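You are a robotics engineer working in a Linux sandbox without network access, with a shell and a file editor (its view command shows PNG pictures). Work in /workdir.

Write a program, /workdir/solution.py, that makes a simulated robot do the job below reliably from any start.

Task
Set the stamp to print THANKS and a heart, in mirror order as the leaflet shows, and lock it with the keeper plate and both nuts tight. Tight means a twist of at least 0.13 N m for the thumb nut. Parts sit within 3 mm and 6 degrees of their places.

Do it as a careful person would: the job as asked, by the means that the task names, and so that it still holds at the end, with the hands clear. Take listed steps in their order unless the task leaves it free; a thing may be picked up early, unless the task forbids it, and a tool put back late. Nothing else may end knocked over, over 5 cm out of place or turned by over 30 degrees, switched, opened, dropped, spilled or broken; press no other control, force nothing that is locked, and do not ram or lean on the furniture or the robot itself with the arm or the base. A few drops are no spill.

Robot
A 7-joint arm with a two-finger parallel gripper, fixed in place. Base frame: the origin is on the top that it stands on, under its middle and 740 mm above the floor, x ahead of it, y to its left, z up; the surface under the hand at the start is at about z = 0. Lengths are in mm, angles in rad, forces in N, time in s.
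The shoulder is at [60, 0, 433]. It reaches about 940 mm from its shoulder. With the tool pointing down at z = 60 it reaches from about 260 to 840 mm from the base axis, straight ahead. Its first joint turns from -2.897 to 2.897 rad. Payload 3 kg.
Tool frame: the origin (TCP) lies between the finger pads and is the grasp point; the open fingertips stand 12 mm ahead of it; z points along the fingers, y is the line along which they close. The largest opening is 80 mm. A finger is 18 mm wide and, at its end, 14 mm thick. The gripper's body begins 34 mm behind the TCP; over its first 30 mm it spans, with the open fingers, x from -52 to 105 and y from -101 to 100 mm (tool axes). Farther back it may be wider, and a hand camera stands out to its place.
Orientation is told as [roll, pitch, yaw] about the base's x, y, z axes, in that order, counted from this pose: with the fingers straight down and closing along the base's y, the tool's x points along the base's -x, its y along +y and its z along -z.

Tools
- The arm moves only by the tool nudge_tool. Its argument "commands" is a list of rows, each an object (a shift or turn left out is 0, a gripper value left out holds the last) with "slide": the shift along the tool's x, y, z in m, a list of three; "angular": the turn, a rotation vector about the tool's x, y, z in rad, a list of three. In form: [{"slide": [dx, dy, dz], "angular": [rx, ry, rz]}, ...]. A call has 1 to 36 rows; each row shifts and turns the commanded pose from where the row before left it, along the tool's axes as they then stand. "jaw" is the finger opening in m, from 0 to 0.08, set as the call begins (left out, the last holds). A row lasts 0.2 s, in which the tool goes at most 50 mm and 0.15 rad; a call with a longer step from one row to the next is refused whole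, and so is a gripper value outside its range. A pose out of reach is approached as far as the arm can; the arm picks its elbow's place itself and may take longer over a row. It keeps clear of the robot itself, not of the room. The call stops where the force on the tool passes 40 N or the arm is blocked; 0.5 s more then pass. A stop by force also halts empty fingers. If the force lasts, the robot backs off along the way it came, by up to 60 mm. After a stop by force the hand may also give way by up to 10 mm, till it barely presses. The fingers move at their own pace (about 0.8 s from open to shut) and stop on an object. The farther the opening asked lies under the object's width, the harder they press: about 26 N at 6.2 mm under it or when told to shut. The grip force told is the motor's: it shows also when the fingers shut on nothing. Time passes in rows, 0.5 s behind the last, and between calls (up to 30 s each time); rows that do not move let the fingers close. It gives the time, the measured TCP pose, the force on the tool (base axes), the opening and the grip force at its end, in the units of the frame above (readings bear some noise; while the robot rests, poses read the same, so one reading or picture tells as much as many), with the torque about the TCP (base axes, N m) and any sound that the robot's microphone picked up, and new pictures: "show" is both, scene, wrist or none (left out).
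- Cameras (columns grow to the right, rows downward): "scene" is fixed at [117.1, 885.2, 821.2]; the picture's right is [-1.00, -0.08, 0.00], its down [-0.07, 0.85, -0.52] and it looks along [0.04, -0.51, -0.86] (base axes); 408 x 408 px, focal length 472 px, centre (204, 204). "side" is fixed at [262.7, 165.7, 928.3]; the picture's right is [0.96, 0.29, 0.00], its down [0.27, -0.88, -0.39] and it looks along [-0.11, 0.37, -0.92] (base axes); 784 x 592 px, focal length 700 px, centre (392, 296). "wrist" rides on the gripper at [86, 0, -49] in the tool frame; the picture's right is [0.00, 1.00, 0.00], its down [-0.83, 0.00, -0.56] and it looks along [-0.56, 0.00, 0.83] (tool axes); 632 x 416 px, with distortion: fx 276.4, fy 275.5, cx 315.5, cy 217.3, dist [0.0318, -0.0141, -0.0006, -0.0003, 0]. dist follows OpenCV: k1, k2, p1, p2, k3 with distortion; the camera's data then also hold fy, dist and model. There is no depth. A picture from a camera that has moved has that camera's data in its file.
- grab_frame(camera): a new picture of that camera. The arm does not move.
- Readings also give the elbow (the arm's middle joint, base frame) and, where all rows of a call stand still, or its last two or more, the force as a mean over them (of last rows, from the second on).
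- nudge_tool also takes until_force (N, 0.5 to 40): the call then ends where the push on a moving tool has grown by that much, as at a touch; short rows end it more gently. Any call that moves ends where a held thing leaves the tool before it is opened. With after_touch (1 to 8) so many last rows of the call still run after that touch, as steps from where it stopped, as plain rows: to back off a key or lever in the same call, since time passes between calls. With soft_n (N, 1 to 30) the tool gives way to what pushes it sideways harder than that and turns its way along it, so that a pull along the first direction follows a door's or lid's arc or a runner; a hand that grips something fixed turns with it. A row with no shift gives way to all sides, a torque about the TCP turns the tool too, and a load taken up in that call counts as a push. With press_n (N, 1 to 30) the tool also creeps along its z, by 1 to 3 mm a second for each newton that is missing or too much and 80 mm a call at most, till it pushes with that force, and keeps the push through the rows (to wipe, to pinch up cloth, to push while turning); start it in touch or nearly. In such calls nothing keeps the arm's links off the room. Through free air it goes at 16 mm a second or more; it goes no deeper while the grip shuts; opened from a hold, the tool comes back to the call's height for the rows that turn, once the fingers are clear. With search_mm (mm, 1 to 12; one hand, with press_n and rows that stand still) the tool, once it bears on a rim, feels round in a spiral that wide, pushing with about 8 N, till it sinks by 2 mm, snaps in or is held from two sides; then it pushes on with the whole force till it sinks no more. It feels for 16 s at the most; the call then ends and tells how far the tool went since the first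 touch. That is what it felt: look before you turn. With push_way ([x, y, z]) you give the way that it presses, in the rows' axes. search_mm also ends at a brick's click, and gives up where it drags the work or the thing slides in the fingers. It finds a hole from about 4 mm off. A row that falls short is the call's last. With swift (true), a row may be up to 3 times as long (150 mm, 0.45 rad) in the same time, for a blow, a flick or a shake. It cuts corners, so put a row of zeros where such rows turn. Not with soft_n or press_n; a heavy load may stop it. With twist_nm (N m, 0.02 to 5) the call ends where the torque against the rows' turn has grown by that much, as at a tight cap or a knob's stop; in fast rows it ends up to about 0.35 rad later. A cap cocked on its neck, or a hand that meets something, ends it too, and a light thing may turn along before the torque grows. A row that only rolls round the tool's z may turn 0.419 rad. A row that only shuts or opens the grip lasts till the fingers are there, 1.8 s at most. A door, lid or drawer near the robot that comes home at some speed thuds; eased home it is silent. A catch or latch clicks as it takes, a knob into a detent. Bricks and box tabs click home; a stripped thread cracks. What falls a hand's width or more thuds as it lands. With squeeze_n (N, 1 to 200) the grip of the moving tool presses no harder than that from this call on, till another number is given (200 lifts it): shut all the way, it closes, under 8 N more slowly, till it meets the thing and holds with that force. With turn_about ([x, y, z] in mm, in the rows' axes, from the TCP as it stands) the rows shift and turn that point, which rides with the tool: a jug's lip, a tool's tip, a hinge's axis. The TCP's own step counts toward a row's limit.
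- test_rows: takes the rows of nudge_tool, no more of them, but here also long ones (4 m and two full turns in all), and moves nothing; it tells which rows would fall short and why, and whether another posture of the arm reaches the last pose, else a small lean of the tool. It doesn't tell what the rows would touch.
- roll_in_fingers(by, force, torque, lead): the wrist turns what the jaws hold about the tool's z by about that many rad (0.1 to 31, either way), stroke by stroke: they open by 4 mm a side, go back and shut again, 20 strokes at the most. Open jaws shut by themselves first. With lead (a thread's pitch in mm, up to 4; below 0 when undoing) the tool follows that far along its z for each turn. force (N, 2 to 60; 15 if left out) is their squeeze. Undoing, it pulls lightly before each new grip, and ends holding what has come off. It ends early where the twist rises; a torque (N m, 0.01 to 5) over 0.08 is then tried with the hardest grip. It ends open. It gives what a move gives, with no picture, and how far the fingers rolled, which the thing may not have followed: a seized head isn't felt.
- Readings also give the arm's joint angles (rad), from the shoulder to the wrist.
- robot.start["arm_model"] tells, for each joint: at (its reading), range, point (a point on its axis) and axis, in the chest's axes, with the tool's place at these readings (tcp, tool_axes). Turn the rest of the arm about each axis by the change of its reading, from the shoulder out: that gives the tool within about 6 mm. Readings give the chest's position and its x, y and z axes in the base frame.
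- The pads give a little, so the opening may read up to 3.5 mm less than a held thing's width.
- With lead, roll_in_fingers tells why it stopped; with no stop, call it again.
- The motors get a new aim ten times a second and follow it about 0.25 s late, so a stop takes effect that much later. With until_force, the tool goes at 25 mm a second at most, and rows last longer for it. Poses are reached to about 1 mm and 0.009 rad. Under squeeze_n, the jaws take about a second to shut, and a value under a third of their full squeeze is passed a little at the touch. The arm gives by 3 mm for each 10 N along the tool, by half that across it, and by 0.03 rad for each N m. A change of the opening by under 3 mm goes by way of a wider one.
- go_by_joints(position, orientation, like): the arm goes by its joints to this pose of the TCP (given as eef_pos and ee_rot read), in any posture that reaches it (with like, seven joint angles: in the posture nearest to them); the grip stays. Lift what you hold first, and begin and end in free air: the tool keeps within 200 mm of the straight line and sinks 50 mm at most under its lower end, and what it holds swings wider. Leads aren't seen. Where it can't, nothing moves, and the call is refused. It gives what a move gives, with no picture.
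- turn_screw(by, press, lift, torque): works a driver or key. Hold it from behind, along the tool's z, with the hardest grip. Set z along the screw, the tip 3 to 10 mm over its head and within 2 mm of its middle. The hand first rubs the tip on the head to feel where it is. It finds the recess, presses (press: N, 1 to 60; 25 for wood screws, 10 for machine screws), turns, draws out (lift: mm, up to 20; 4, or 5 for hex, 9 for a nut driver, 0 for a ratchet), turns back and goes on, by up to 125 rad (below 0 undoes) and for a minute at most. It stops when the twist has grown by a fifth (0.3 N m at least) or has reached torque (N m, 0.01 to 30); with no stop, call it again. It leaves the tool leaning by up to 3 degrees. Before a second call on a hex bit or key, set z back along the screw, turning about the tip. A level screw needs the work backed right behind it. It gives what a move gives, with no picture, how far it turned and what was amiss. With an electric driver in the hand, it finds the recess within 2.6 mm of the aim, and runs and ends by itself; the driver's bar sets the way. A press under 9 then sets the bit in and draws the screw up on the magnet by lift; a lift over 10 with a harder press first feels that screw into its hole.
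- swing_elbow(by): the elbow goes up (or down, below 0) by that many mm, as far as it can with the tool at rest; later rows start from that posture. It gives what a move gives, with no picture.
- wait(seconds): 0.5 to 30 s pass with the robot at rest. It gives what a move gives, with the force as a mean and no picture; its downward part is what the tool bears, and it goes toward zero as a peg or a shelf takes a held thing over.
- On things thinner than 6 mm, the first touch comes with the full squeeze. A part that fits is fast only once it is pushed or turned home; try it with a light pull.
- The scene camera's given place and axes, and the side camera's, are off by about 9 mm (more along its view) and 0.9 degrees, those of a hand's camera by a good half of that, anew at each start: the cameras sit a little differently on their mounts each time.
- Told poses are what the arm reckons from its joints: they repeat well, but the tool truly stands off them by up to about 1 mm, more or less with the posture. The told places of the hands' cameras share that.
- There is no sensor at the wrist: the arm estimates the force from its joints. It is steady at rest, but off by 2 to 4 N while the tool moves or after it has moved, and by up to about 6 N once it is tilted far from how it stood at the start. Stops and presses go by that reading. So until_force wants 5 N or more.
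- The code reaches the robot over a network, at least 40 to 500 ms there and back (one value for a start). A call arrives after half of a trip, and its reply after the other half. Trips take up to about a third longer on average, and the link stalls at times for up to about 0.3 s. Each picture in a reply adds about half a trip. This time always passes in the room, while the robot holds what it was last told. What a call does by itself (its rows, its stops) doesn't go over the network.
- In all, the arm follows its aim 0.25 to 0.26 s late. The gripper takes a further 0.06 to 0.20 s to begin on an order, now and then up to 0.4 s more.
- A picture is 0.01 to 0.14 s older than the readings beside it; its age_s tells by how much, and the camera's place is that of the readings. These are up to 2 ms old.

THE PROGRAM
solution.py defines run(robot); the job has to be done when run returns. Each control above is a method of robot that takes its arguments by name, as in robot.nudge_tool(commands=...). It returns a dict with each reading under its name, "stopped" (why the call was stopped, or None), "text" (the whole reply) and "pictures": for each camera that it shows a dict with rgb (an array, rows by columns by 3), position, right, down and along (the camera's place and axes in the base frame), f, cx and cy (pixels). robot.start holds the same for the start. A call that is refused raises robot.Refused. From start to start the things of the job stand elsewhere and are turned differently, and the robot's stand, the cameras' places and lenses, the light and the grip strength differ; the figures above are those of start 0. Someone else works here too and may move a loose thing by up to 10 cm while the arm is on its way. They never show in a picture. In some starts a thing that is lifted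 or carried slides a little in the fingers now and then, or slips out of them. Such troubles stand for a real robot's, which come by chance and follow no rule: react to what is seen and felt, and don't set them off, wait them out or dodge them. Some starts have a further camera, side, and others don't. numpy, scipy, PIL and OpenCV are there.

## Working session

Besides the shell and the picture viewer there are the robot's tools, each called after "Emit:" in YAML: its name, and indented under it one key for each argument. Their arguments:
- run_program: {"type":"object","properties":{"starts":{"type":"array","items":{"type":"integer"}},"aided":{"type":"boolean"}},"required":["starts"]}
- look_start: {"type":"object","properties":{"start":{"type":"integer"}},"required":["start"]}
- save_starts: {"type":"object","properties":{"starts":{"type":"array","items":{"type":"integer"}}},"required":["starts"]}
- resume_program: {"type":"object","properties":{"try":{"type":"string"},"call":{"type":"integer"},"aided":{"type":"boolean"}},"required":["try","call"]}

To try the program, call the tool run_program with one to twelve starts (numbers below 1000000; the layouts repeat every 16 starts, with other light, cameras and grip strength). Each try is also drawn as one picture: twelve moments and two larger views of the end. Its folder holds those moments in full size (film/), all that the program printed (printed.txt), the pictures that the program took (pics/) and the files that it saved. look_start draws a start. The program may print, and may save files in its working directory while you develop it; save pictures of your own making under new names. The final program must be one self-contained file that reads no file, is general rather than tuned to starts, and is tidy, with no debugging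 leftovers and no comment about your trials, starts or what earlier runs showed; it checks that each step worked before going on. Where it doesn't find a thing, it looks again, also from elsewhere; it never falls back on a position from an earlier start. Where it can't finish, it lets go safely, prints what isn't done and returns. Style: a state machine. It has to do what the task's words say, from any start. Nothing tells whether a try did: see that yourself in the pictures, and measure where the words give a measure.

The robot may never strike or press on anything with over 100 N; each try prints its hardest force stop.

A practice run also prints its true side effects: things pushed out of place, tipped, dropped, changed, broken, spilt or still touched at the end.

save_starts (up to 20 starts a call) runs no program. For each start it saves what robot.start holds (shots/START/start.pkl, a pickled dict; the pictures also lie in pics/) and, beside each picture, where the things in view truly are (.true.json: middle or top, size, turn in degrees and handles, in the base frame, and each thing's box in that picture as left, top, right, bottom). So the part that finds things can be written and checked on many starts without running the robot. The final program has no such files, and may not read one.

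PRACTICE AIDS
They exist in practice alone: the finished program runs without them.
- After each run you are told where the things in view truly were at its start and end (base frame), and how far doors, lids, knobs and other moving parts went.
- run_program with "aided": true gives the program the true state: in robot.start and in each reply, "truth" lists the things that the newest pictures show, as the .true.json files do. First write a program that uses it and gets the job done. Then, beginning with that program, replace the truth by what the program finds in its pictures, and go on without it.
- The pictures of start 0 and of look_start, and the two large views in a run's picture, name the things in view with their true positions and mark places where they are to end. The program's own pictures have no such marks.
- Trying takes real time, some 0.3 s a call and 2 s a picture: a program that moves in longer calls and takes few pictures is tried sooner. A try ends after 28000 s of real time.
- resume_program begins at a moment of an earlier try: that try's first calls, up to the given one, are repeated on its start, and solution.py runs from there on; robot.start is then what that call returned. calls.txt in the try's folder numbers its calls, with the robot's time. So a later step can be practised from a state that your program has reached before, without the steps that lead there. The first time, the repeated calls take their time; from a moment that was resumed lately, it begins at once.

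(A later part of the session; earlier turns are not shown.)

```bash
cd /workdir; ls; ls dev runs; cat dev/exp_base.py; cat dev/meas.py; cat dev/mos.py
```

```text
dev
pics
runs
shots
solution.py
start0
dev:
b13.pkl
cal13.pkl
exp_base.py
fit1.py
fit2.py
glyph0.npy
glyph1.npy
glyph2.npy
glyph3.npy
glyph4.npy
glyph5.npy
glyph6.npy
lay.py
meas.py
mos.py
showlog.py
summ.py
t1.py
t2.py
t3.py
t4.py
t5.py

runs:
002_start13
003_start13
004_start13
005_start4
006_start13
007_start0
007_start1
007_start10
007_start11
007_start2
007_start3
007_start4
007_start5
007_start6
007_start7
007_start8
007_start9
import numpy as np, pickle, json
from scipy.spatial.transform import Rotation as Rot
R0=np.diag([-1.,1.,-1.])
def Rof(rpy): return Rot.from_euler('xyz',rpy).as_matrix()@R0
LOG=[]
STD={'text','clock','eef_pos','ee_rot','ft_force','wrist_torque','grip_width','grip_force','joint angles','elbow','chest position','chest axes','pictures','truth',"joints allow a turn about the tool's z of"}
class A:
    def __init__(s,robot):
        s.r=robot; s.st=robot.start; LOG.append(s.st); s.sync()
    def sync(s):
        s.p=np.array(s.st['eef_pos'],float); s.R=Rof(s.st['ee_rot'])
    def rows(s,way,step=45,ang=.14):
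        rows=[];pc=s.p;Rc=s.R.copy()
        for p,R in way:
            p=np.array(p,float); rv=Rot.from_matrix(Rc.T@R).as_rotvec()
            n=int(max(1,np.ceil(np.linalg.norm(p-pc)/step),np.ceil(np.linalg.norm(rv)/ang)))
            for i in range(n):
                rows.append({'slide':list(Rc.T@(p-pc)/n/1000),'angular':list(rv/n)})
                Rc=Rc@Rot.from_rotvec(rv/n).as_matrix()
            pc=p
        return rows
    def rep(s,tag):
        t=s.st
        if t.get('pictures'): LOG.append(t); tag=f'[{len(LOG)-1}] {tag}'
        print(tag,t['clock'],t['eef_pos'],t['ee_rot'],'F',t['ft_force'],t['wrist_torque'],'w',t['grip_width'],t['grip_force'],{k:v for k,v in t.items() if k not in STD and v})
    def go(s,p,R=None,step=45,still=1,**kw):
        R=s.R if R is None else R
        rows=s.rows([(p,R)],step)+[{'slide':[0,0,0]}]*still
        s.st=s.r.nudge_tool(commands=rows,**kw); s.p=np.array(p,float); s.R=R
        s.rep(f'go {s.p.round(1)} {kw}')
        if s.st['stopped'] or any('out of reach' in k for k in s.st): s.sync()
        return s.st
    def z(s,z,**kw): return s.go([*s.p[:2],z],**kw)
    def grip(s,w,**kw):
        s.st=s.r.nudge_tool(commands=[{'slide':[0,0,0]}],jaw=w/1000,**kw); s.rep(f'grip {w} {kw}')
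    def call(s,name,**kw):
        s.st=getattr(s.r,name)(**kw); s.rep(f'{name} {kw}'); print('     q',s.st['joint angles']); s.sync()
    def test(s,way,tag):
        try: r=s.r.test_rows(commands=s.rows(way,1000,.8)); print(tag,r['text'])
        except s.r.Refused as e: print(tag,'refused',e)
def yawR(a,pitch=0): return Rot.from_euler('z',a).as_matrix()@Rot.from_euler('y',pitch).as_matrix()@R0
def run(robot):
    try: main(robot)
    finally: pickle.dump(LOG,open('log.pkl','wb'))
import numpy as np, cv2, pickle, sys
from scipy.spatial.transform import Rotation as Rot
from scipy.optimize import least_squares
from scipy.ndimage import map_coordinates
R0=np.diag([-1.,1.,-1.])
def Rof(rpy): return Rot.from_euler('xyz',rpy).as_matrix()@R0
def rz(a): c,s=np.cos(a),np.sin(a); return np.array([[c,-s,0],[s,c,0],[0,0,1]])
_a=np.arctan2(.562,.8272); RC=np.array([[0,-np.cos(_a),-np.sin(_a)],[1,0,0],[0,-np.sin(_a),np.cos(_a)]]); TC=np.array([86,0,-49.5])
class V:
    def __init__(s,st):
        p=st['pictures']['wrist']; s.p=p; s.rgb=p['rgb']
        s.im=cv2.GaussianBlur(p['rgb'].astype(np.float32),(0,0),0.6)
        s.t=np.array(p['position']); R=np.array([p['right'],p['down'],p['along']]).T
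        u,_,vt=np.linalg.svd(R); s.R=u@vt
        s.tp=np.array(st['eef_pos']); s.tR=Rof(st['ee_rot']); s.w=st['grip_width']
        s.R=s.tR@RC; s.t=s.tp+s.tR@TC
    def pose(s,c,j=None):
        R=s.R@Rot.from_rotvec(c[3:6]/100).as_matrix(); t=s.t+s.R@c[:3]
        if j is not None: t=t+j[:3]; R=Rot.from_rotvec(j[3:]/100).as_matrix()@R
        return R,t
    def proj(s,P,c,j=None):
        R,t=s.pose(c,j); q=(P-t)@R; z=np.maximum(q[:,2],1e-3); x=q[:,0]/z; y=q[:,1]/z
        k1,k2,p1,p2,_=s.p['dist']; 
        if len(c)>6: k1=k1+c[9]/100
        r2=np.minimum(x*x+y*y,3); f=1+k1*r2+k2*r2*r2
        xd=x*f+2*p1*x*y+p2*(r2+2*x*x); yd=y*f+p1*(r2+2*y*y)+2*p2*x*y
        df,dx,dy=(c[6:9] if len(c)>6 else (0,0,0))
        return np.c_[(s.p['f']+df)*xd+s.p['cx']+dx,(s.p['fy']+df)*yd+s.p['cy']+dy]
def seg(a,b,n,n1,n2=None,m=0.08):
    a=np.array(a,float);b=np.array(b,float); t=np.linspace(m,1-m,n)[:,None]
    d=(b-a)/np.linalg.norm(b-a)
    return np.c_[a+(b-a)*t,np.tile(d,(n,1)),np.tile(n1,(n,1)),np.tile(n1 if n2 is None else n2,(n,1))]
def rect(hx,hy,z,nx,ny,mode,cx=0,cy=0):
    out=[]
    for s in (1,-1):
        for (a,b,n,nn) in [((cx-hx,cy+s*hy,z),(cx+hx,cy+s*hy,z),nx,(0,s,0)),((cx+s*hx,cy-hy,z),(cx+s*hx,cy+hy,z),ny,(s,0,0))]:
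            nn=np.array(nn)
            out.append(seg(a,b,n,{'top':(0,0,1),'out':nn,'in':-nn}[mode]))
    return np.vstack(out)
def circ(cx,cy,z,r,n):
    a=np.arange(n)*2*np.pi/n
    return np.c_[cx+r*np.cos(a),cy+r*np.sin(a),np.full(n,z),-np.sin(a),np.cos(a),0*a,np.tile([0,0,1,0,0,1],(n,1))]
def fingermask(uv):
    u,v=uv.T
    return (v>305)&(np.abs(u-322)>105)&(np.abs(u-322)<190+(v-305)*1.2)
def search(v,uv,nrm,r,minc=2.5):
    o=np.arange(-r-1,r+1.01,0.5); tg=np.c_[-nrm[:,1],nrm[:,0]]
    prof=0
    for k in (-1,0,1):
        q=uv[:,None]+o[None,:,None]*nrm[:,None]+k*tg[:,None]
        prof=prof+cv2.remap(v.im,q[...,0].astype(np.float32),q[...,1].astype(np.float32),cv2.INTER_CUBIC)/3
    g=np.linalg.norm(prof[:,2:]-prof[:,:-2],axis=2); oo=o[1:-1]
    pk=(g[:,1:-1]>=g[:,2:])&(g[:,1:-1]>=g[:,:-2])
    sc=np.where(pk,g[:,1:-1]**0.5*np.exp(-0.5*(oo[1:-1]/r)**2),0); i=sc.argmax(1)+1; n=np.arange(len(uv))
    a,b,c=g[n,i-1],g[n,i],g[n,i+1]
    d=oo[i]+0.25*(a-c)/np.minimum(a-2*b+c,-1e-6)
    return d,(sc.max(1)>0)&(b>minc),b
import cv2,numpy as np,sys
def mosaic(ims,out,cols=3,z=1,labels=None):
    ims=[cv2.resize(i,None,fx=z,fy=z,interpolation=cv2.INTER_CUBIC if z>1 else cv2.INTER_AREA) if z!=1 else i.copy() for i in ims]
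    H=max(i.shape[0] for i in ims);W=max(i.shape[1] for i in ims)
    ims=[cv2.copyMakeBorder(i,0,H-i.shape[0],0,W-i.shape[1],0) for i in ims]
    for k,i in enumerate(ims): cv2.putText(i,str(labels[k] if labels is not None else k),(5,20),0,0.6,(0,255,255),2)
    while len(ims)%cols: ims.append(ims[0]*0)
    cv2.imwrite(out,np.vstack([np.hstack(ims[i*cols:i*cols+cols]) for i in range(len(ims)//cols)]))
if __name__=='__main__':
    fs=sys.argv[4:]
    mosaic([cv2.imread(f) for f in fs],sys.argv[1],int(sys.argv[2]),float(sys.argv[3]),[f.split('/')[-1][:-4] for f in fs])
```

```bash
cd /workdir; tail -40 solution.py; python3 -c "
import pickle
d=pickle.load(open('shots/0/start.pkl','rb'))
for k,v in d.items():
    if k=='pictures':
        for c,p in v.items(): print(c,{a:(b if a!='rgb' else b.shape) for a,b in p.items()})
    else: print(k,v)
"; cat shots/0/pics/*scene*.true.json | head -c 3000
```

```text
            for i in range(n):
                rows.append({'slide':list(Rc.T@(p-pc)/n/1000),'angular':list(rv/n)})
                Rc=Rc@Rot.from_rotvec(rv/n).as_matrix()
            pc=p
        return rows
    def rep(s,tag):
        t=s.st
        if t.get('pictures'): LOG.append(t); tag=f'[{len(LOG)-1}] {tag}'
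        print(tag,t['clock'],t['eef_pos'],t['ee_rot'],'F',t['ft_force'],t['wrist_torque'],'w',t['grip_width'],t['grip_force'],{k:v for k,v in t.items() if k not in STD and v})
    def go(s,p,R=None,step=45,still=1,**kw):
        R=s.R if R is None else R
        rows=s.rows([(p,R)],step)+[{'slide':[0,0,0]}]*still
        s.st=s.r.nudge_tool(commands=rows,**kw); s.p=np.array(p,float); s.R=R
        s.rep(f'go {s.p.round(1)} {kw}')
        if s.st['stopped'] or any('out of reach' in k for k in s.st): s.sync()
        return s.st
    def z(s,z,**kw): return s.go([*s.p[:2],z],**kw)
    def grip(s,w,**kw):
        s.st=s.r.nudge_tool(commands=[{'slide':[0,0,0]}],jaw=w/1000,**kw); s.rep(f'grip {w} {kw}')
    def call(s,name,**kw):
        s.st=getattr(s.r,name)(**kw); s.rep(f'{name} {kw}'); print('     q',s.st['joint angles']); s.sync()
    def test(s,way,tag):
        try: r=s.r.test_rows(commands=s.rows(way,1000,.8)); print(tag,r['text'])
        except s.r.Refused as e: print(tag,'refused',e)
def yawR(a,pitch=0): return Rot.from_euler('z',a).as_matrix()@Rot.from_euler('y',pitch).as_matrix()@R0
def run(robot):
    try: main(robot)
    finally: pickle.dump(LOG,open('log.pkl','wb'))
def main(robot):
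    a=A(robot)
    p=robot.start['pictures']['scene']; c=p['position']-p['along']*p['position'][2]/p['along'][2]
    azc=np.arctan2(c[1],c[0]-60); az0=np.arctan2(a.p[1],a.p[0]-60)
    pol=lambda az,r,z:[60+r*np.cos(az),r*np.sin(az),z]
    a.go([*a.p[:2],400],a.R,jaw=0.0)
    azs=[min(azc+d,1.85) for d in (-.55,0,.55)]
    if az0>azc: azs=azs[::-1]
    for i,az in enumerate(azs):
        if i==0 and abs(az-az0)>.6: a.go(pol((az+az0)/2,450,400),yawR((az+az0)/2,.15))
        for r in ((430,490) if i%2==0 else (490,430)):
            a.go(pol(az,r,400),yawR(az,.3),show='wrist')
stopped None
text clock: 0.0
eef_pos: [-100.4, 474.5, 240.7]
ee_rot: [0.0, 0.0, 0.0]
ft_force: [0.0, 0.0, 0.0]
wrist_torque: [0.0, 0.0, 0.0]
grip_width: 80.1
grip_force: 0.0
joint angles: [2.255, 0.195, -0.347, 2.395, 0.122, 0.565, 1.81]
elbow: [-4.9, 124.1, 727.9]
chest position: [-0.0, 0.1, 433.1]
chest axes: [[1.0, 0.0002, 0.0], [-0.0002, 1.0, 0.0], [0.0, 0.0, 1.0]]
clock 0.0
eef_pos [-100.4, 474.5, 240.7]
ee_rot [0.0, 0.0, 0.0]
ft_force [0.0, 0.0, 0.0]
wrist_torque [0.0, 0.0, 0.0]
grip_width 80.1
grip_force 0.0
joint angles [2.255, 0.195, -0.347, 2.395, 0.122, 0.565, 1.81]
elbow [-4.9, 124.1, 727.9]
chest position [-0.0, 0.1, 433.1]
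chest axes [[1.0, 0.0002, 0.0], [-0.0002, 1.0, 0.0], [0.0, 0.0, 1.0]]
scene {'position': array([117.1, 885.2, 821.2]), 'right': array([-0.9966, -0.0829,  0.    ]), 'down': array([-0.071 ,  0.8542, -0.5151]), 'along': array([ 0.0427, -0.5133, -0.8572]), 'f': 471.6, 'cx': 204.0, 'cy': 204.0, 'age_s': 0.096, 'rgb': (408, 408, 3)}
wrist {'position': array([-186.9,  474.6,  290.4]), 'right': array([-0.    ,  1.    ,  0.0013]), 'down': array([ 8.269e-01, -7.000e-04,  5.623e-01]), 'along': array([ 0.5623,  0.0012, -0.8269]), 'f': 276.4, 'cx': 315.5, 'cy': 217.3, 'fy': 275.5, 'dist': array([ 0.0318, -0.0141, -0.0006, -0.0003,  0.    ]), 'model': 'radial', 'age_s': 0.042, 'rgb': (416, 632, 3)}
side {'position': array([262.7, 165.7, 928.3]), 'right': array([0.9562, 0.2927, 0.    ]), 'down': array([ 0.2699, -0.8818, -0.3867]), 'along': array([-0.1132,  0.3697, -0.9222]), 'f': 700.1, 'cx': 392.0, 'cy': 296.0, 'age_s': 0.049, 'rgb': (592, 784, 3)}
arm_model {'at': [2.25427, 0.19495, -0.3475, 2.39529, 0.12305, 0.56618, 1.80956], 'range': [[-2.86234, 2.86234], [-1.72788, 1.72788], [-2.86234, 2.86234], [0.10472, 3.03687], [-2.86234, 2.86234], [-0.57596, 3.12414], [-3.64774, 2.07694]], 'point': [[60.0, 0.0, 0.0], [60.0, 0.0, 0.0], [21.3, 47.5, 310.1], [-4.9, 124.2, 295.0], [-79.6, 389.1, 14.9], [-79.6, 389.1, 14.9], [-100.3, 474.6, -92.2]], 'axis': [[0.0, 0.0, 1.0], [-0.7754, -0.6315, 0.0], [-0.1223, 0.1502, 0.9811], [-0.94, -0.3347, -0.066], [-0.1264, 0.5213, -0.844], [-0.9718, -0.2359, -0.0001], [0.0002, -0.0001, -1.0]], 'slides': [False, False, False, False, False, False, False], 'tcp': [-100.3, 474.6, -192.2], 'tool_axes': [[-1.0, 0.0007, -0.0002], [0.0007, 1.0, -0.0001], [0.0002, -0.0001, -1.0]]}
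{"time_s": 0.0, "things": [{"name": "stamp frame", "centre": [55.0, 495.0, 14.0], "size": [240.0, 68.0, 28.0], "yaw": 43.0, "tilt": 0, "foot_top_z": [0.0, 28.0], "box": [193, 213, 312, 309]}, {"name": "letter t block", "centre": [-93.0, 341.0, 13.0], "size": [18.0, 30.0, 25.0], "yaw": 156.0, "tilt": 0, "foot_top_z": [0.0, 25.0], "box": [321, 188, 336, 206]}, {"name": "letter h block", "centre": [274.0, 478.0, 13.0], "size": [18.0, 30.0, 25.0], "yaw": 168.0, "tilt": 0, "foot_top_z": [0.0, 25.0], "box": [136, 231, 150, 250]}, {"name": "letter a block", "centre": [-121.0, 439.0, 13.0], "size": [18.0, 30.0, 25.0], "yaw": 164.0, "tilt": 0, "foot_top_z": [0.0, 25.0], "box": [338, 231, 352, 250]}, {"name": "letter n block", "centre": [357.0, 388.0, 13.0], "size": [18.0, 30.0, 25.0], "yaw": -107.0, "tilt": 0, "foot_top_z": [0.0, 25.0], "box": [102, 189, 119, 206]}, {"name": "letter k block", "centre": [-59.0, 397.0, 13.0], "size": [18.0, 30.0, 25.0], "yaw": -144.0, "tilt": 0, "foot_top_z": [0.0, 25.0], "box": [304, 210, 321, 228]}, {"name": "letter s block", "centre": [190.0, 709.0, 13.0], "size": [18.0, 30.0, 25.0], "yaw": 139.0, "tilt": 0, "foot_top_z": [0.0, 25.0], "box": [159, 356, 179, 377]}, {"name": "heart block", "centre": [-78.0, 479.0, 13.0], "size": [18.0, 30.0, 25.0], "yaw": -110.0, "tilt": 0, "foot_top_z": [0.0, 25.0], "box": [314, 248, 332, 265]}, {"name": "keeper plate", "centre": [77.0, 392.0, 15.0], "size": [232.0, 44.0, 5.0], "yaw": 44.0, "tilt": 0, "foot_top_z": [12.0, 17.0], "box": [194, 173, 294, 250]}, {"name": "thumb nut", "centre": [-31.0, 513.0, 6.0], "size": [22.0, 22.0, 11.0], "yaw": -39.0, "tilt": 0, "foot_top_z": [0.0, 11.0], "box": [293, 266, 305, 278]}, {"name": "thumb nut", "centre": [329.0, 608.0, 6.0], "size": [22.0, 22.0, 11.0], "yaw": -148.0,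 "tilt": 0, "foot_top_z": [0.0, 11.0], "box": [95, 295, 107, 308]}, {"name": "leaflet", "centre": [-104.0, 669.0, 133.0], "size": [420.0, 193.0, 265.0], "yaw": 42.0, "tilt": 0, "foot_top_z": [0.0, 265.0], "box": [210, 252, 408, 408]}, {"name": "plate rest", "centre": [77.0, 392.0, 6.0], "size": [168.0, 60.0, 12.0], "yaw": 44.0, "tilt": 0, "foot_top_z": [0.0, 12.0], "box": [204, 180, 285, 246]}, {"name": "tall diamond tile", "centre": [-240.0, 296.0, 11.0], "size": [62.0, 39.0, 21.0], "yaw": 50.0, "tilt": 0, "foot_top_z": [0.0, 21.0]}, {"name": "low diamond tile", "centre": [-183.0, 240.0, 7.0], "size": [62.0, 39.0, 13.0], "yaw": 38.0, "tilt": 0, "foot_top_z": [0.0, 13.0]}, {"name": "tall diamond tile", "centre": [-127.0, 183.0, 11.0], "size": [62.0, 39.0, 21.0], "yaw": 47.0, "tilt": 0, "foot_top_z": [0.0, 21.0], "box": [330, 132, 351, 149]}]}
```

View /workdir/start0/pics/000_side.png

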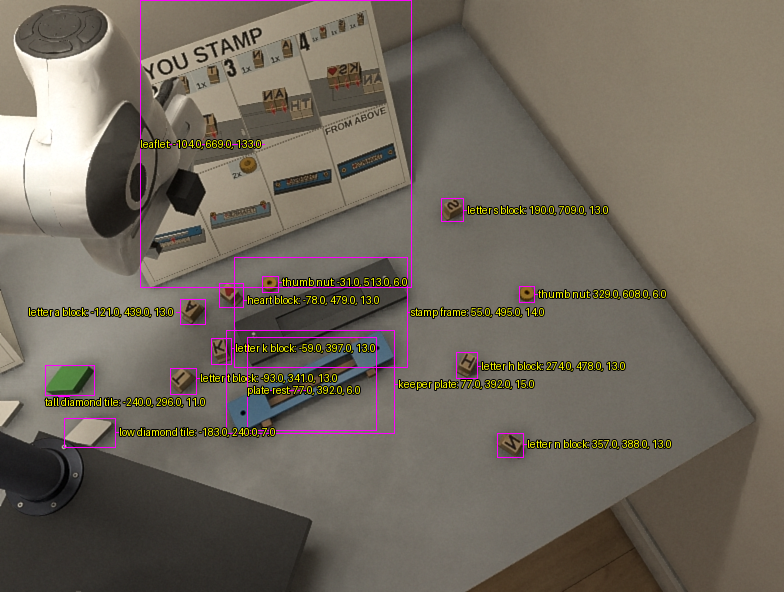

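```bash
cd /workdir; for s in 0 4; do python3 dev/mos.py pics/s$s.png 3 1 runs/007_start$s/pics/*wrist.png; done; ls runs/007_start0/pics; cat dev/lay.py
```

```text
000_scene.json
000_scene.png
000_side.json
000_side.png
000_wrist.json
000_wrist.png
002_wrist.json
002_wrist.png
004_wrist.json
004_wrist.png
005_wrist.json
005_wrist.png
006_wrist.json
006_wrist.png
008_wrist.json
008_wrist.png
009_wrist.json
009_wrist.png
import json,pickle,numpy as np
LEAF={13:(436,521,2)}
for s in range(16):
    T={}
    for c in ['scene','wrist','side']:
        for t in json.load(open(f'shots/{s}/pics/000_{c}.true.json'))['things']: T[(t['name'],tuple(t['centre']))]=t
    L=[t for t in T.values() if t['name']=='leaflet']
    if L: l=(*L[0]['centre'][:2],L[0]['yaw'])
    elif s in LEAF: l=LEAF[s]
    else: print(s,'no leaflet'); continue
    a=np.radians(l[2]);R=np.array([[np.cos(a),np.sin(a)],[-np.sin(a),np.cos(a)]])
    f=lambda c:(R@(np.array(c[:2])-l[:2])+[0,96.5]).round().astype(int).tolist()
    print(s,l,'base',f([60,0]),' '.join(f"{t['name'].replace('letter ','').replace(' block','')[:5]}{f(t['centre'])}" for t in T.values() if t['name'] not in('leaflet','plate rest')))
```

View /workdir/pics/s0.png

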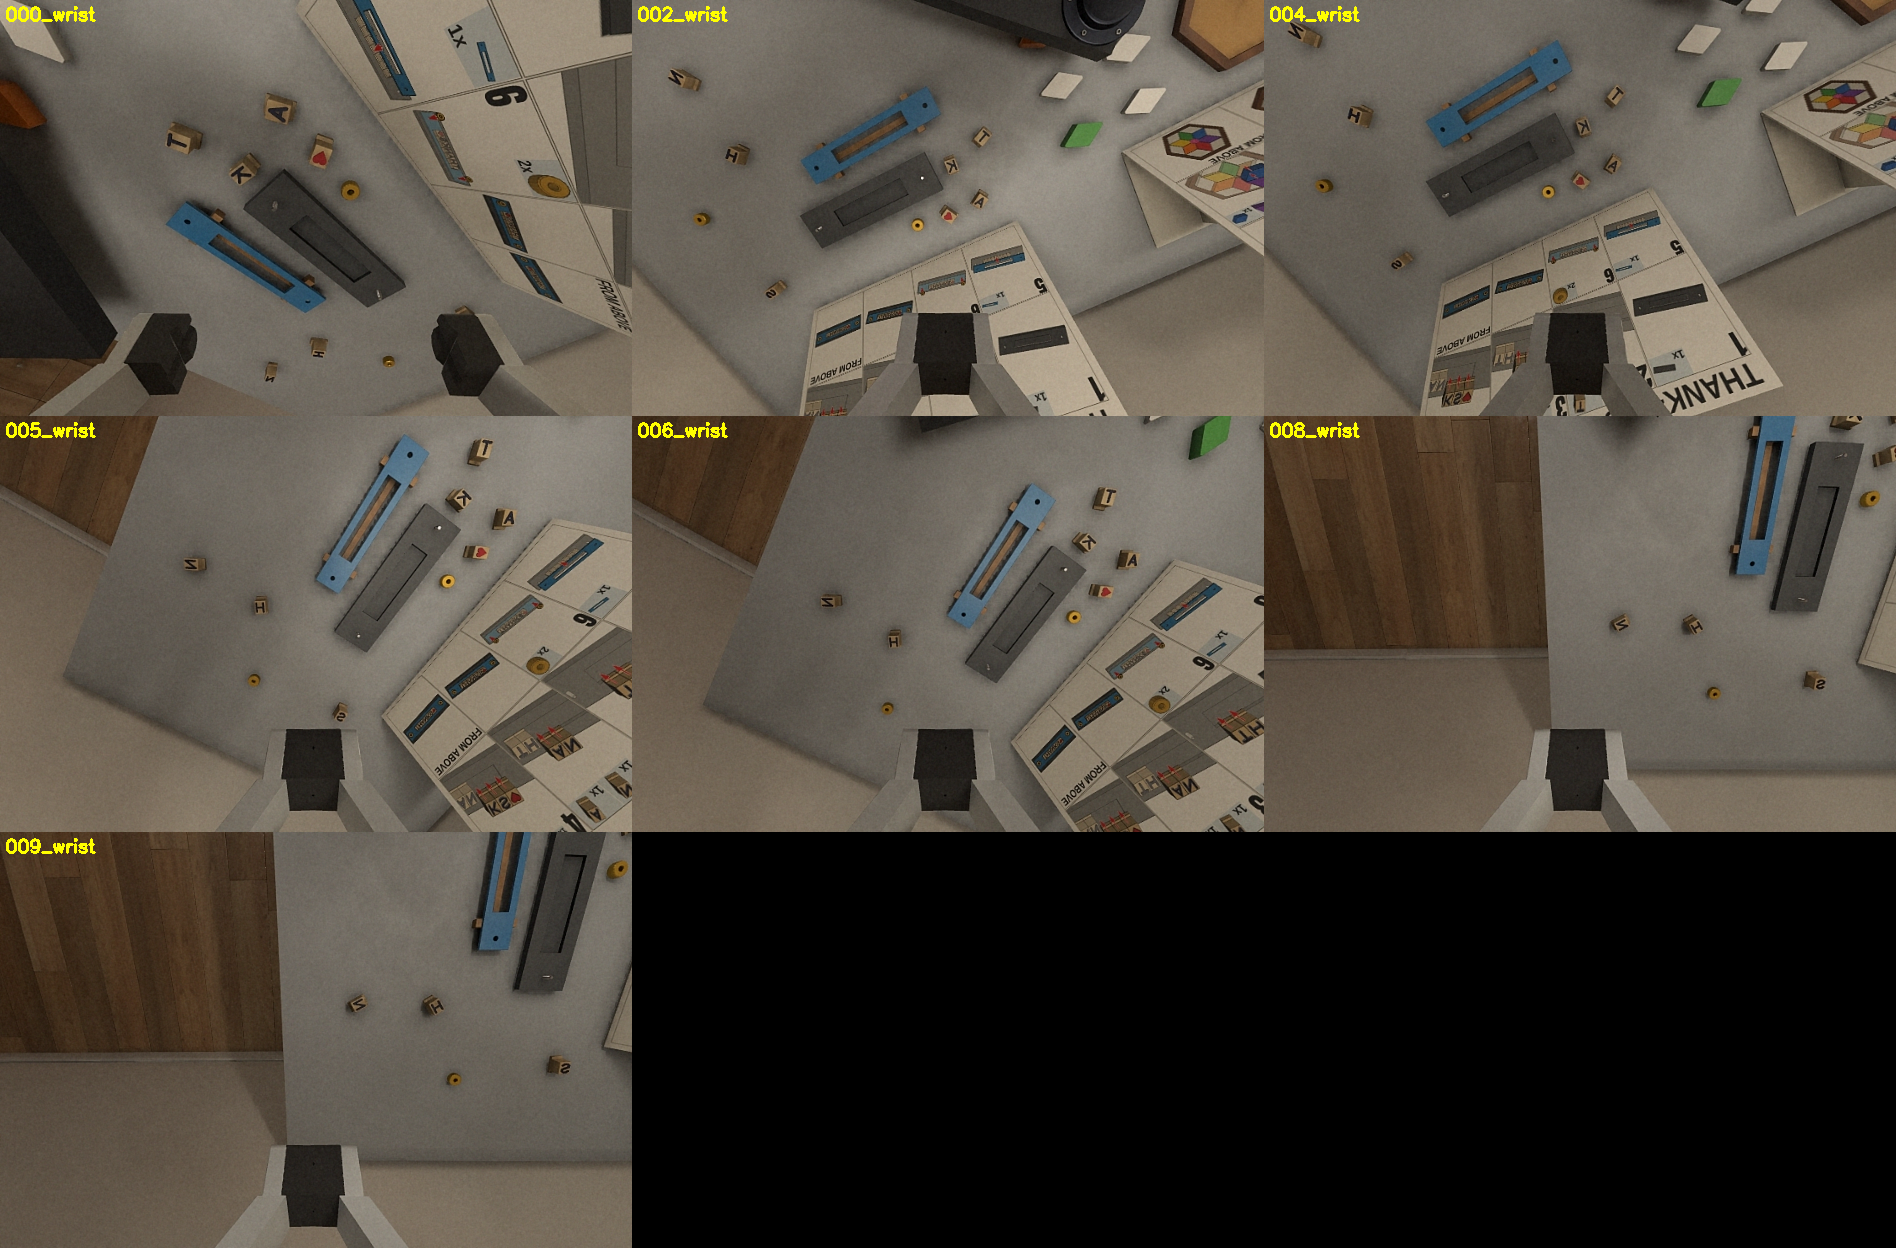

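```bash
cd /workdir; python3 dev/lay.py
```

```text
0 (-104.0, 669.0, 42.0) base [-326, -510] stamp[2, -139] t[-211, -155] h[153, -298] a[-167, -63] n[155, -421] k[-149, -136] s[245, -70] heart[-108, -62] keepe[-51, -230] thumb[-50, -68] thumb[281, -239] tall [-351, -90] low d[-346, -169] tall [-342, -249]
1 no leaflet
2 (-24.0, 683.0, 52.0) base [-486, -390] stamp[47, -98] t[63, -191] h[246, -135] a[-157, -109] n[263, -313] k[-247, -65] s[259, -42] heart[-293, 63] keepe[30, -288] thumb[-163, -294] thumb[138, -199] tall [-344, -33] low d[-354, -113] tall [-365, -192]
3 no leaflet
4 no leaflet
5 (-120.0, 587.0, 44.0) base [-278, -451] stamp[-13, -156] t[-172, -201] h[127, -65] a[50, -70] n[181, -93] k[-12, -381] s[162, -362] heart[-23, -74] keepe[36, -276] thumb[-195, -146] thumb[183, -197] tall [-337, -80] low d[-336, -160]
6 (-122.0, 684.0, 46.0) base [-366, -510] stamp[-38, -189] t[-231, -76] h[-6, -388] a[-67, -77] n[243, -297] k[-222, -176] s[126, -118] heart[-142, -57] keepe[-14, -269] thumb[-13, -96] thumb[153, -202]
7 (-22.0, 674.0, 41.0) base [-380, -466] stamp[-42, -149] t[-210, -130] h[188, -84] a[-18, -67] n[93, -213] k[-252, -47] s[37, -361] heart[-320, -127] keepe[-157, -250] thumb[64, -43] thumb[144, -101]
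8 no leaflet
9 no leaflet
10 (469.0, 526.0, -1.0) base [-400, -437] stamp[43, -164] t[-172, -66] h[271, -254] a[-146, -220] n[247, -322] k[12, -51] s[152, -49] heart[-40, -77] keepe[3, -322] thumb[-152, -345] thumb[158, -266] tall [-326, -106] low d[-324, -186]
11 (571.0, 563.0, -1.0) base [-501, -475] stamp[-17, -163] t[-117, -64] h[198, -237] a[-63, -88] n[255, -171] k[-179, -160] s[123, -436] heart[-291, -115] keepe[-14, -280] thumb[-215, -280] thumb[154, -119] tall [-378, -94] low d[-376, -174] low d[-478, -96] tall [-375, -254]
12 no leaflet
13 (436, 521, 2) base [-394, -411] stamp[60, -182] t[-86, -54] h[256, -125] a[-8, -350] n[342, -268] k[76, -83] s[172, -70] heart[-97, -132] keepe[41, -272] thumb[-106, -181] thumb[232, -275]
14 no leaflet
15 (656.0, 115.0, -46.0) base [-331, -412] stamp[141, -375] t[-245, -192] h[-118, -331] a[-149, -99] n[-141, -147] k[-96, -101] s[84, -46] heart[-82, -32] keepe[-121, -248] thumb[19, -170] thumb[-36, -171]
```

```bash
cd /workdir; python3 - <<'E'
import pickle,numpy as np,json
for s in range(16):
    d=pickle.load(open(f'shots/{s}/start.pkl','rb')); p=d['pictures']['wrist']
    T={}
    for c in ['scene','wrist','side']:
        try:
            for t in json.load(open(f'shots/{s}/pics/000_{c}.true.json'))['things']: T[t['name']]=t
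        except: pass
    print(s,p['rgb'].shape,p['f'],p['fy'],p['cx'],p['cy'],p['dist'],p['model'],list(d['pictures']),d['eef_pos'],d['ee_rot'],[ (n[:5],T[n]['centre'][:2],T[n]['yaw']) for n in ('stamp frame','keeper plate','leaflet') if n in T])
E
python3 dev/mos.py pics/a.png 3 1 $(for s in 1 2 3 4 5 6 7 8 9 10 11; do ls runs/007_start$s/pics/*wrist.png | sed -n 4p; done)
```

```text
0 (416, 632, 3) 276.4 275.5 315.5 217.3 [ 0.0318 -0.0141 -0.0006 -0.0003  0.    ] radial ['scene', 'wrist', 'side'] [-100.4, 474.5, 240.7] [0.0, 0.0, 0.0] [('stamp', [55.0, 495.0], 43.0), ('keepe', [77.0, 392.0], 44.0), ('leafl', [-104.0, 669.0], 42.0)]
1 (416, 632, 3) 276.4 275.5 315.5 217.3 [ 0.0318 -0.0141 -0.0006 -0.0003  0.    ] radial ['scene', 'wrist', 'side'] [543.8, -132.7, 238.5] [0.0, 0.0, 0.0] [('stamp', [347.0, 314.0], -1.0), ('keepe', [343.0, 217.0], 3.0)]
2 (416, 632, 3) 276.4 275.5 315.5 217.3 [ 0.0318 -0.0141 -0.0006 -0.0003  0.    ] radial ['scene', 'wrist', 'side'] [66.1, 551.5, 268.7] [0.0, 0.0, 0.0] [('stamp', [158.0, 600.0], -131.0), ('keepe', [297.0, 470.0], 28.0), ('leafl', [-24.0, 683.0], 52.0)]
3 (416, 632, 3) 276.4 275.5 315.5 217.3 [ 0.0318 -0.0141 -0.0006 -0.0003  0.    ] radial ['scene', 'wrist', 'side'] [485.5, 278.8, 268.6] [0.0, 0.0, 0.002] [('stamp', [143.0, 507.0], 42.0), ('keepe', [263.0, 486.0], 39.0)]
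4 (416, 632, 3) 276.4 275.5 315.5 217.3 [ 0.0318 -0.0141 -0.0006 -0.0003  0.    ] radial ['scene', 'wrist', 'side'] [390.8, 340.1, 256.7] [0.002, 0.0, 0.0] [('stamp', [32.0, 437.0], 46.0), ('keepe', [119.0, 367.0], 46.0)]
5 (416, 632, 3) 276.4 275.5 315.5 217.3 [ 0.0318 -0.0141 -0.0006 -0.0003  0.    ] radial ['scene', 'wrist', 'side'] [0.5, 438.7, 315.1] [0.0, 0.001, -0.002] [('stamp', [46.0, 396.0], 40.0), ('keepe', [165.0, 344.0], 43.0), ('leafl', [-120.0, 587.0], 44.0)]
6 (416, 632, 3) 276.4 275.5 315.5 217.3 [ 0.0318 -0.0141 -0.0006 -0.0003  0.    ] radial ['scene', 'wrist', 'side'] [125.1, 469.0, 283.8] [0.0, 0.002, -0.002] [('stamp', [57.0, 458.0], 45.0), ('keepe', [131.0, 420.0], 45.0), ('leafl', [-122.0, 684.0], 46.0)]
7 (416, 632, 3) 276.4 275.5 315.5 217.3 [ 0.0318 -0.0141 -0.0006 -0.0003  0.    ] radial ['scene', 'wrist', 'side'] [179.3, 437.3, 343.7] [0.0, 0.0, 0.0] [('stamp', [107.0, 461.0], 48.0), ('keepe', [87.0, 309.0], 46.0), ('leafl', [-22.0, 674.0], 41.0)]
8 (416, 632, 3) 276.4 275.5 315.5 217.3 [ 0.0318 -0.0141 -0.0006 -0.0003  0.    ] radial ['scene', 'wrist', 'side'] [447.1, -117.8, 285.1] [0.0, 0.0, 0.0] [('stamp', [612.0, 248.0], -6.0), ('keepe', [571.0, 136.0], 4.0)]
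9 (416, 632, 3) 276.4 275.5 315.5 217.3 [ 0.0318 -0.0141 -0.0006 -0.0003  0.    ] radial ['scene', 'wrist', 'side'] [37.2, -524.4, 300.5] [0.0, 0.0, 0.002] [('stamp', [305.0, -310.0], -88.0), ('keepe', [198.0, -280.0], -80.0)]
10 (416, 632, 3) 276.4 275.5 315.5 217.3 [ 0.0318 -0.0141 -0.0006 -0.0003  0.    ] radial ['scene', 'wrist', 'side'] [355.3, 299.6, 282.7] [0.002, -0.002, 0.0] [('stamp', [507.0, 265.0], -5.0), ('keepe', [465.0, 108.0], -22.0), ('leafl', [469.0, 526.0], -1.0)]
11 (416, 632, 3) 276.4 275.5 315.5 217.3 [ 0.0318 -0.0141 -0.0006 -0.0003  0.    ] radial ['scene', 'wrist', 'side'] [305.9, 447.5, 303.4] [0.0, 0.0, 0.002] [('stamp', [549.0, 304.0], -5.0), ('keepe', [550.0, 187.0], -4.0), ('leafl', [571.0, 563.0], -1.0)]
12 (416, 632, 3) 276.4 275.5 315.5 217.3 [ 0.0318 -0.0141 -0.0006 -0.0003  0.    ] radial ['scene', 'wrist', 'side'] [310.3, 303.8, 273.4] [0.0, 0.0, 0.0] [('stamp', [217.0, 573.0], 50.0), ('keepe', [309.0, 531.0], 47.0)]
13 (416, 632, 3) 276.4 275.5 315.5 217.3 [ 0.0318 -0.0141 -0.0006 -0.0003  0.    ] radial ['scene', 'wrist', 'side'] [551.4, -95.8, 263.7] [0.0, 0.0, 0.0] [('stamp', [506.0, 245.0], 5.0), ('keepe', [490.0, 154.0], 0.0)]
14 (416, 632, 3) 276.4 275.5 315.5 217.3 [ 0.0318 -0.0141 -0.0006 -0.0003  0.    ] radial ['scene', 'wrist', 'side'] [488.3, -31.8, 253.0] [0.0, 0.0, -0.002] [('stamp', [574.0, 249.0], 5.0), ('keepe', [560.0, 116.0], 2.0)]
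15 (416, 632, 3) 276.4 275.5 315.5 217.3 [ 0.0318 -0.0141 -0.0006 -0.0003  0.    ] radial ['scene', 'wrist', 'side'] [479.1, 77.7, 287.0] [0.0, 0.0, 0.0] [('stamp', [415.0, -314.0], 111.0), ('keepe', [324.0, -37.0], -44.0), ('leafl', [656.0, 115.0], -46.0)]
```

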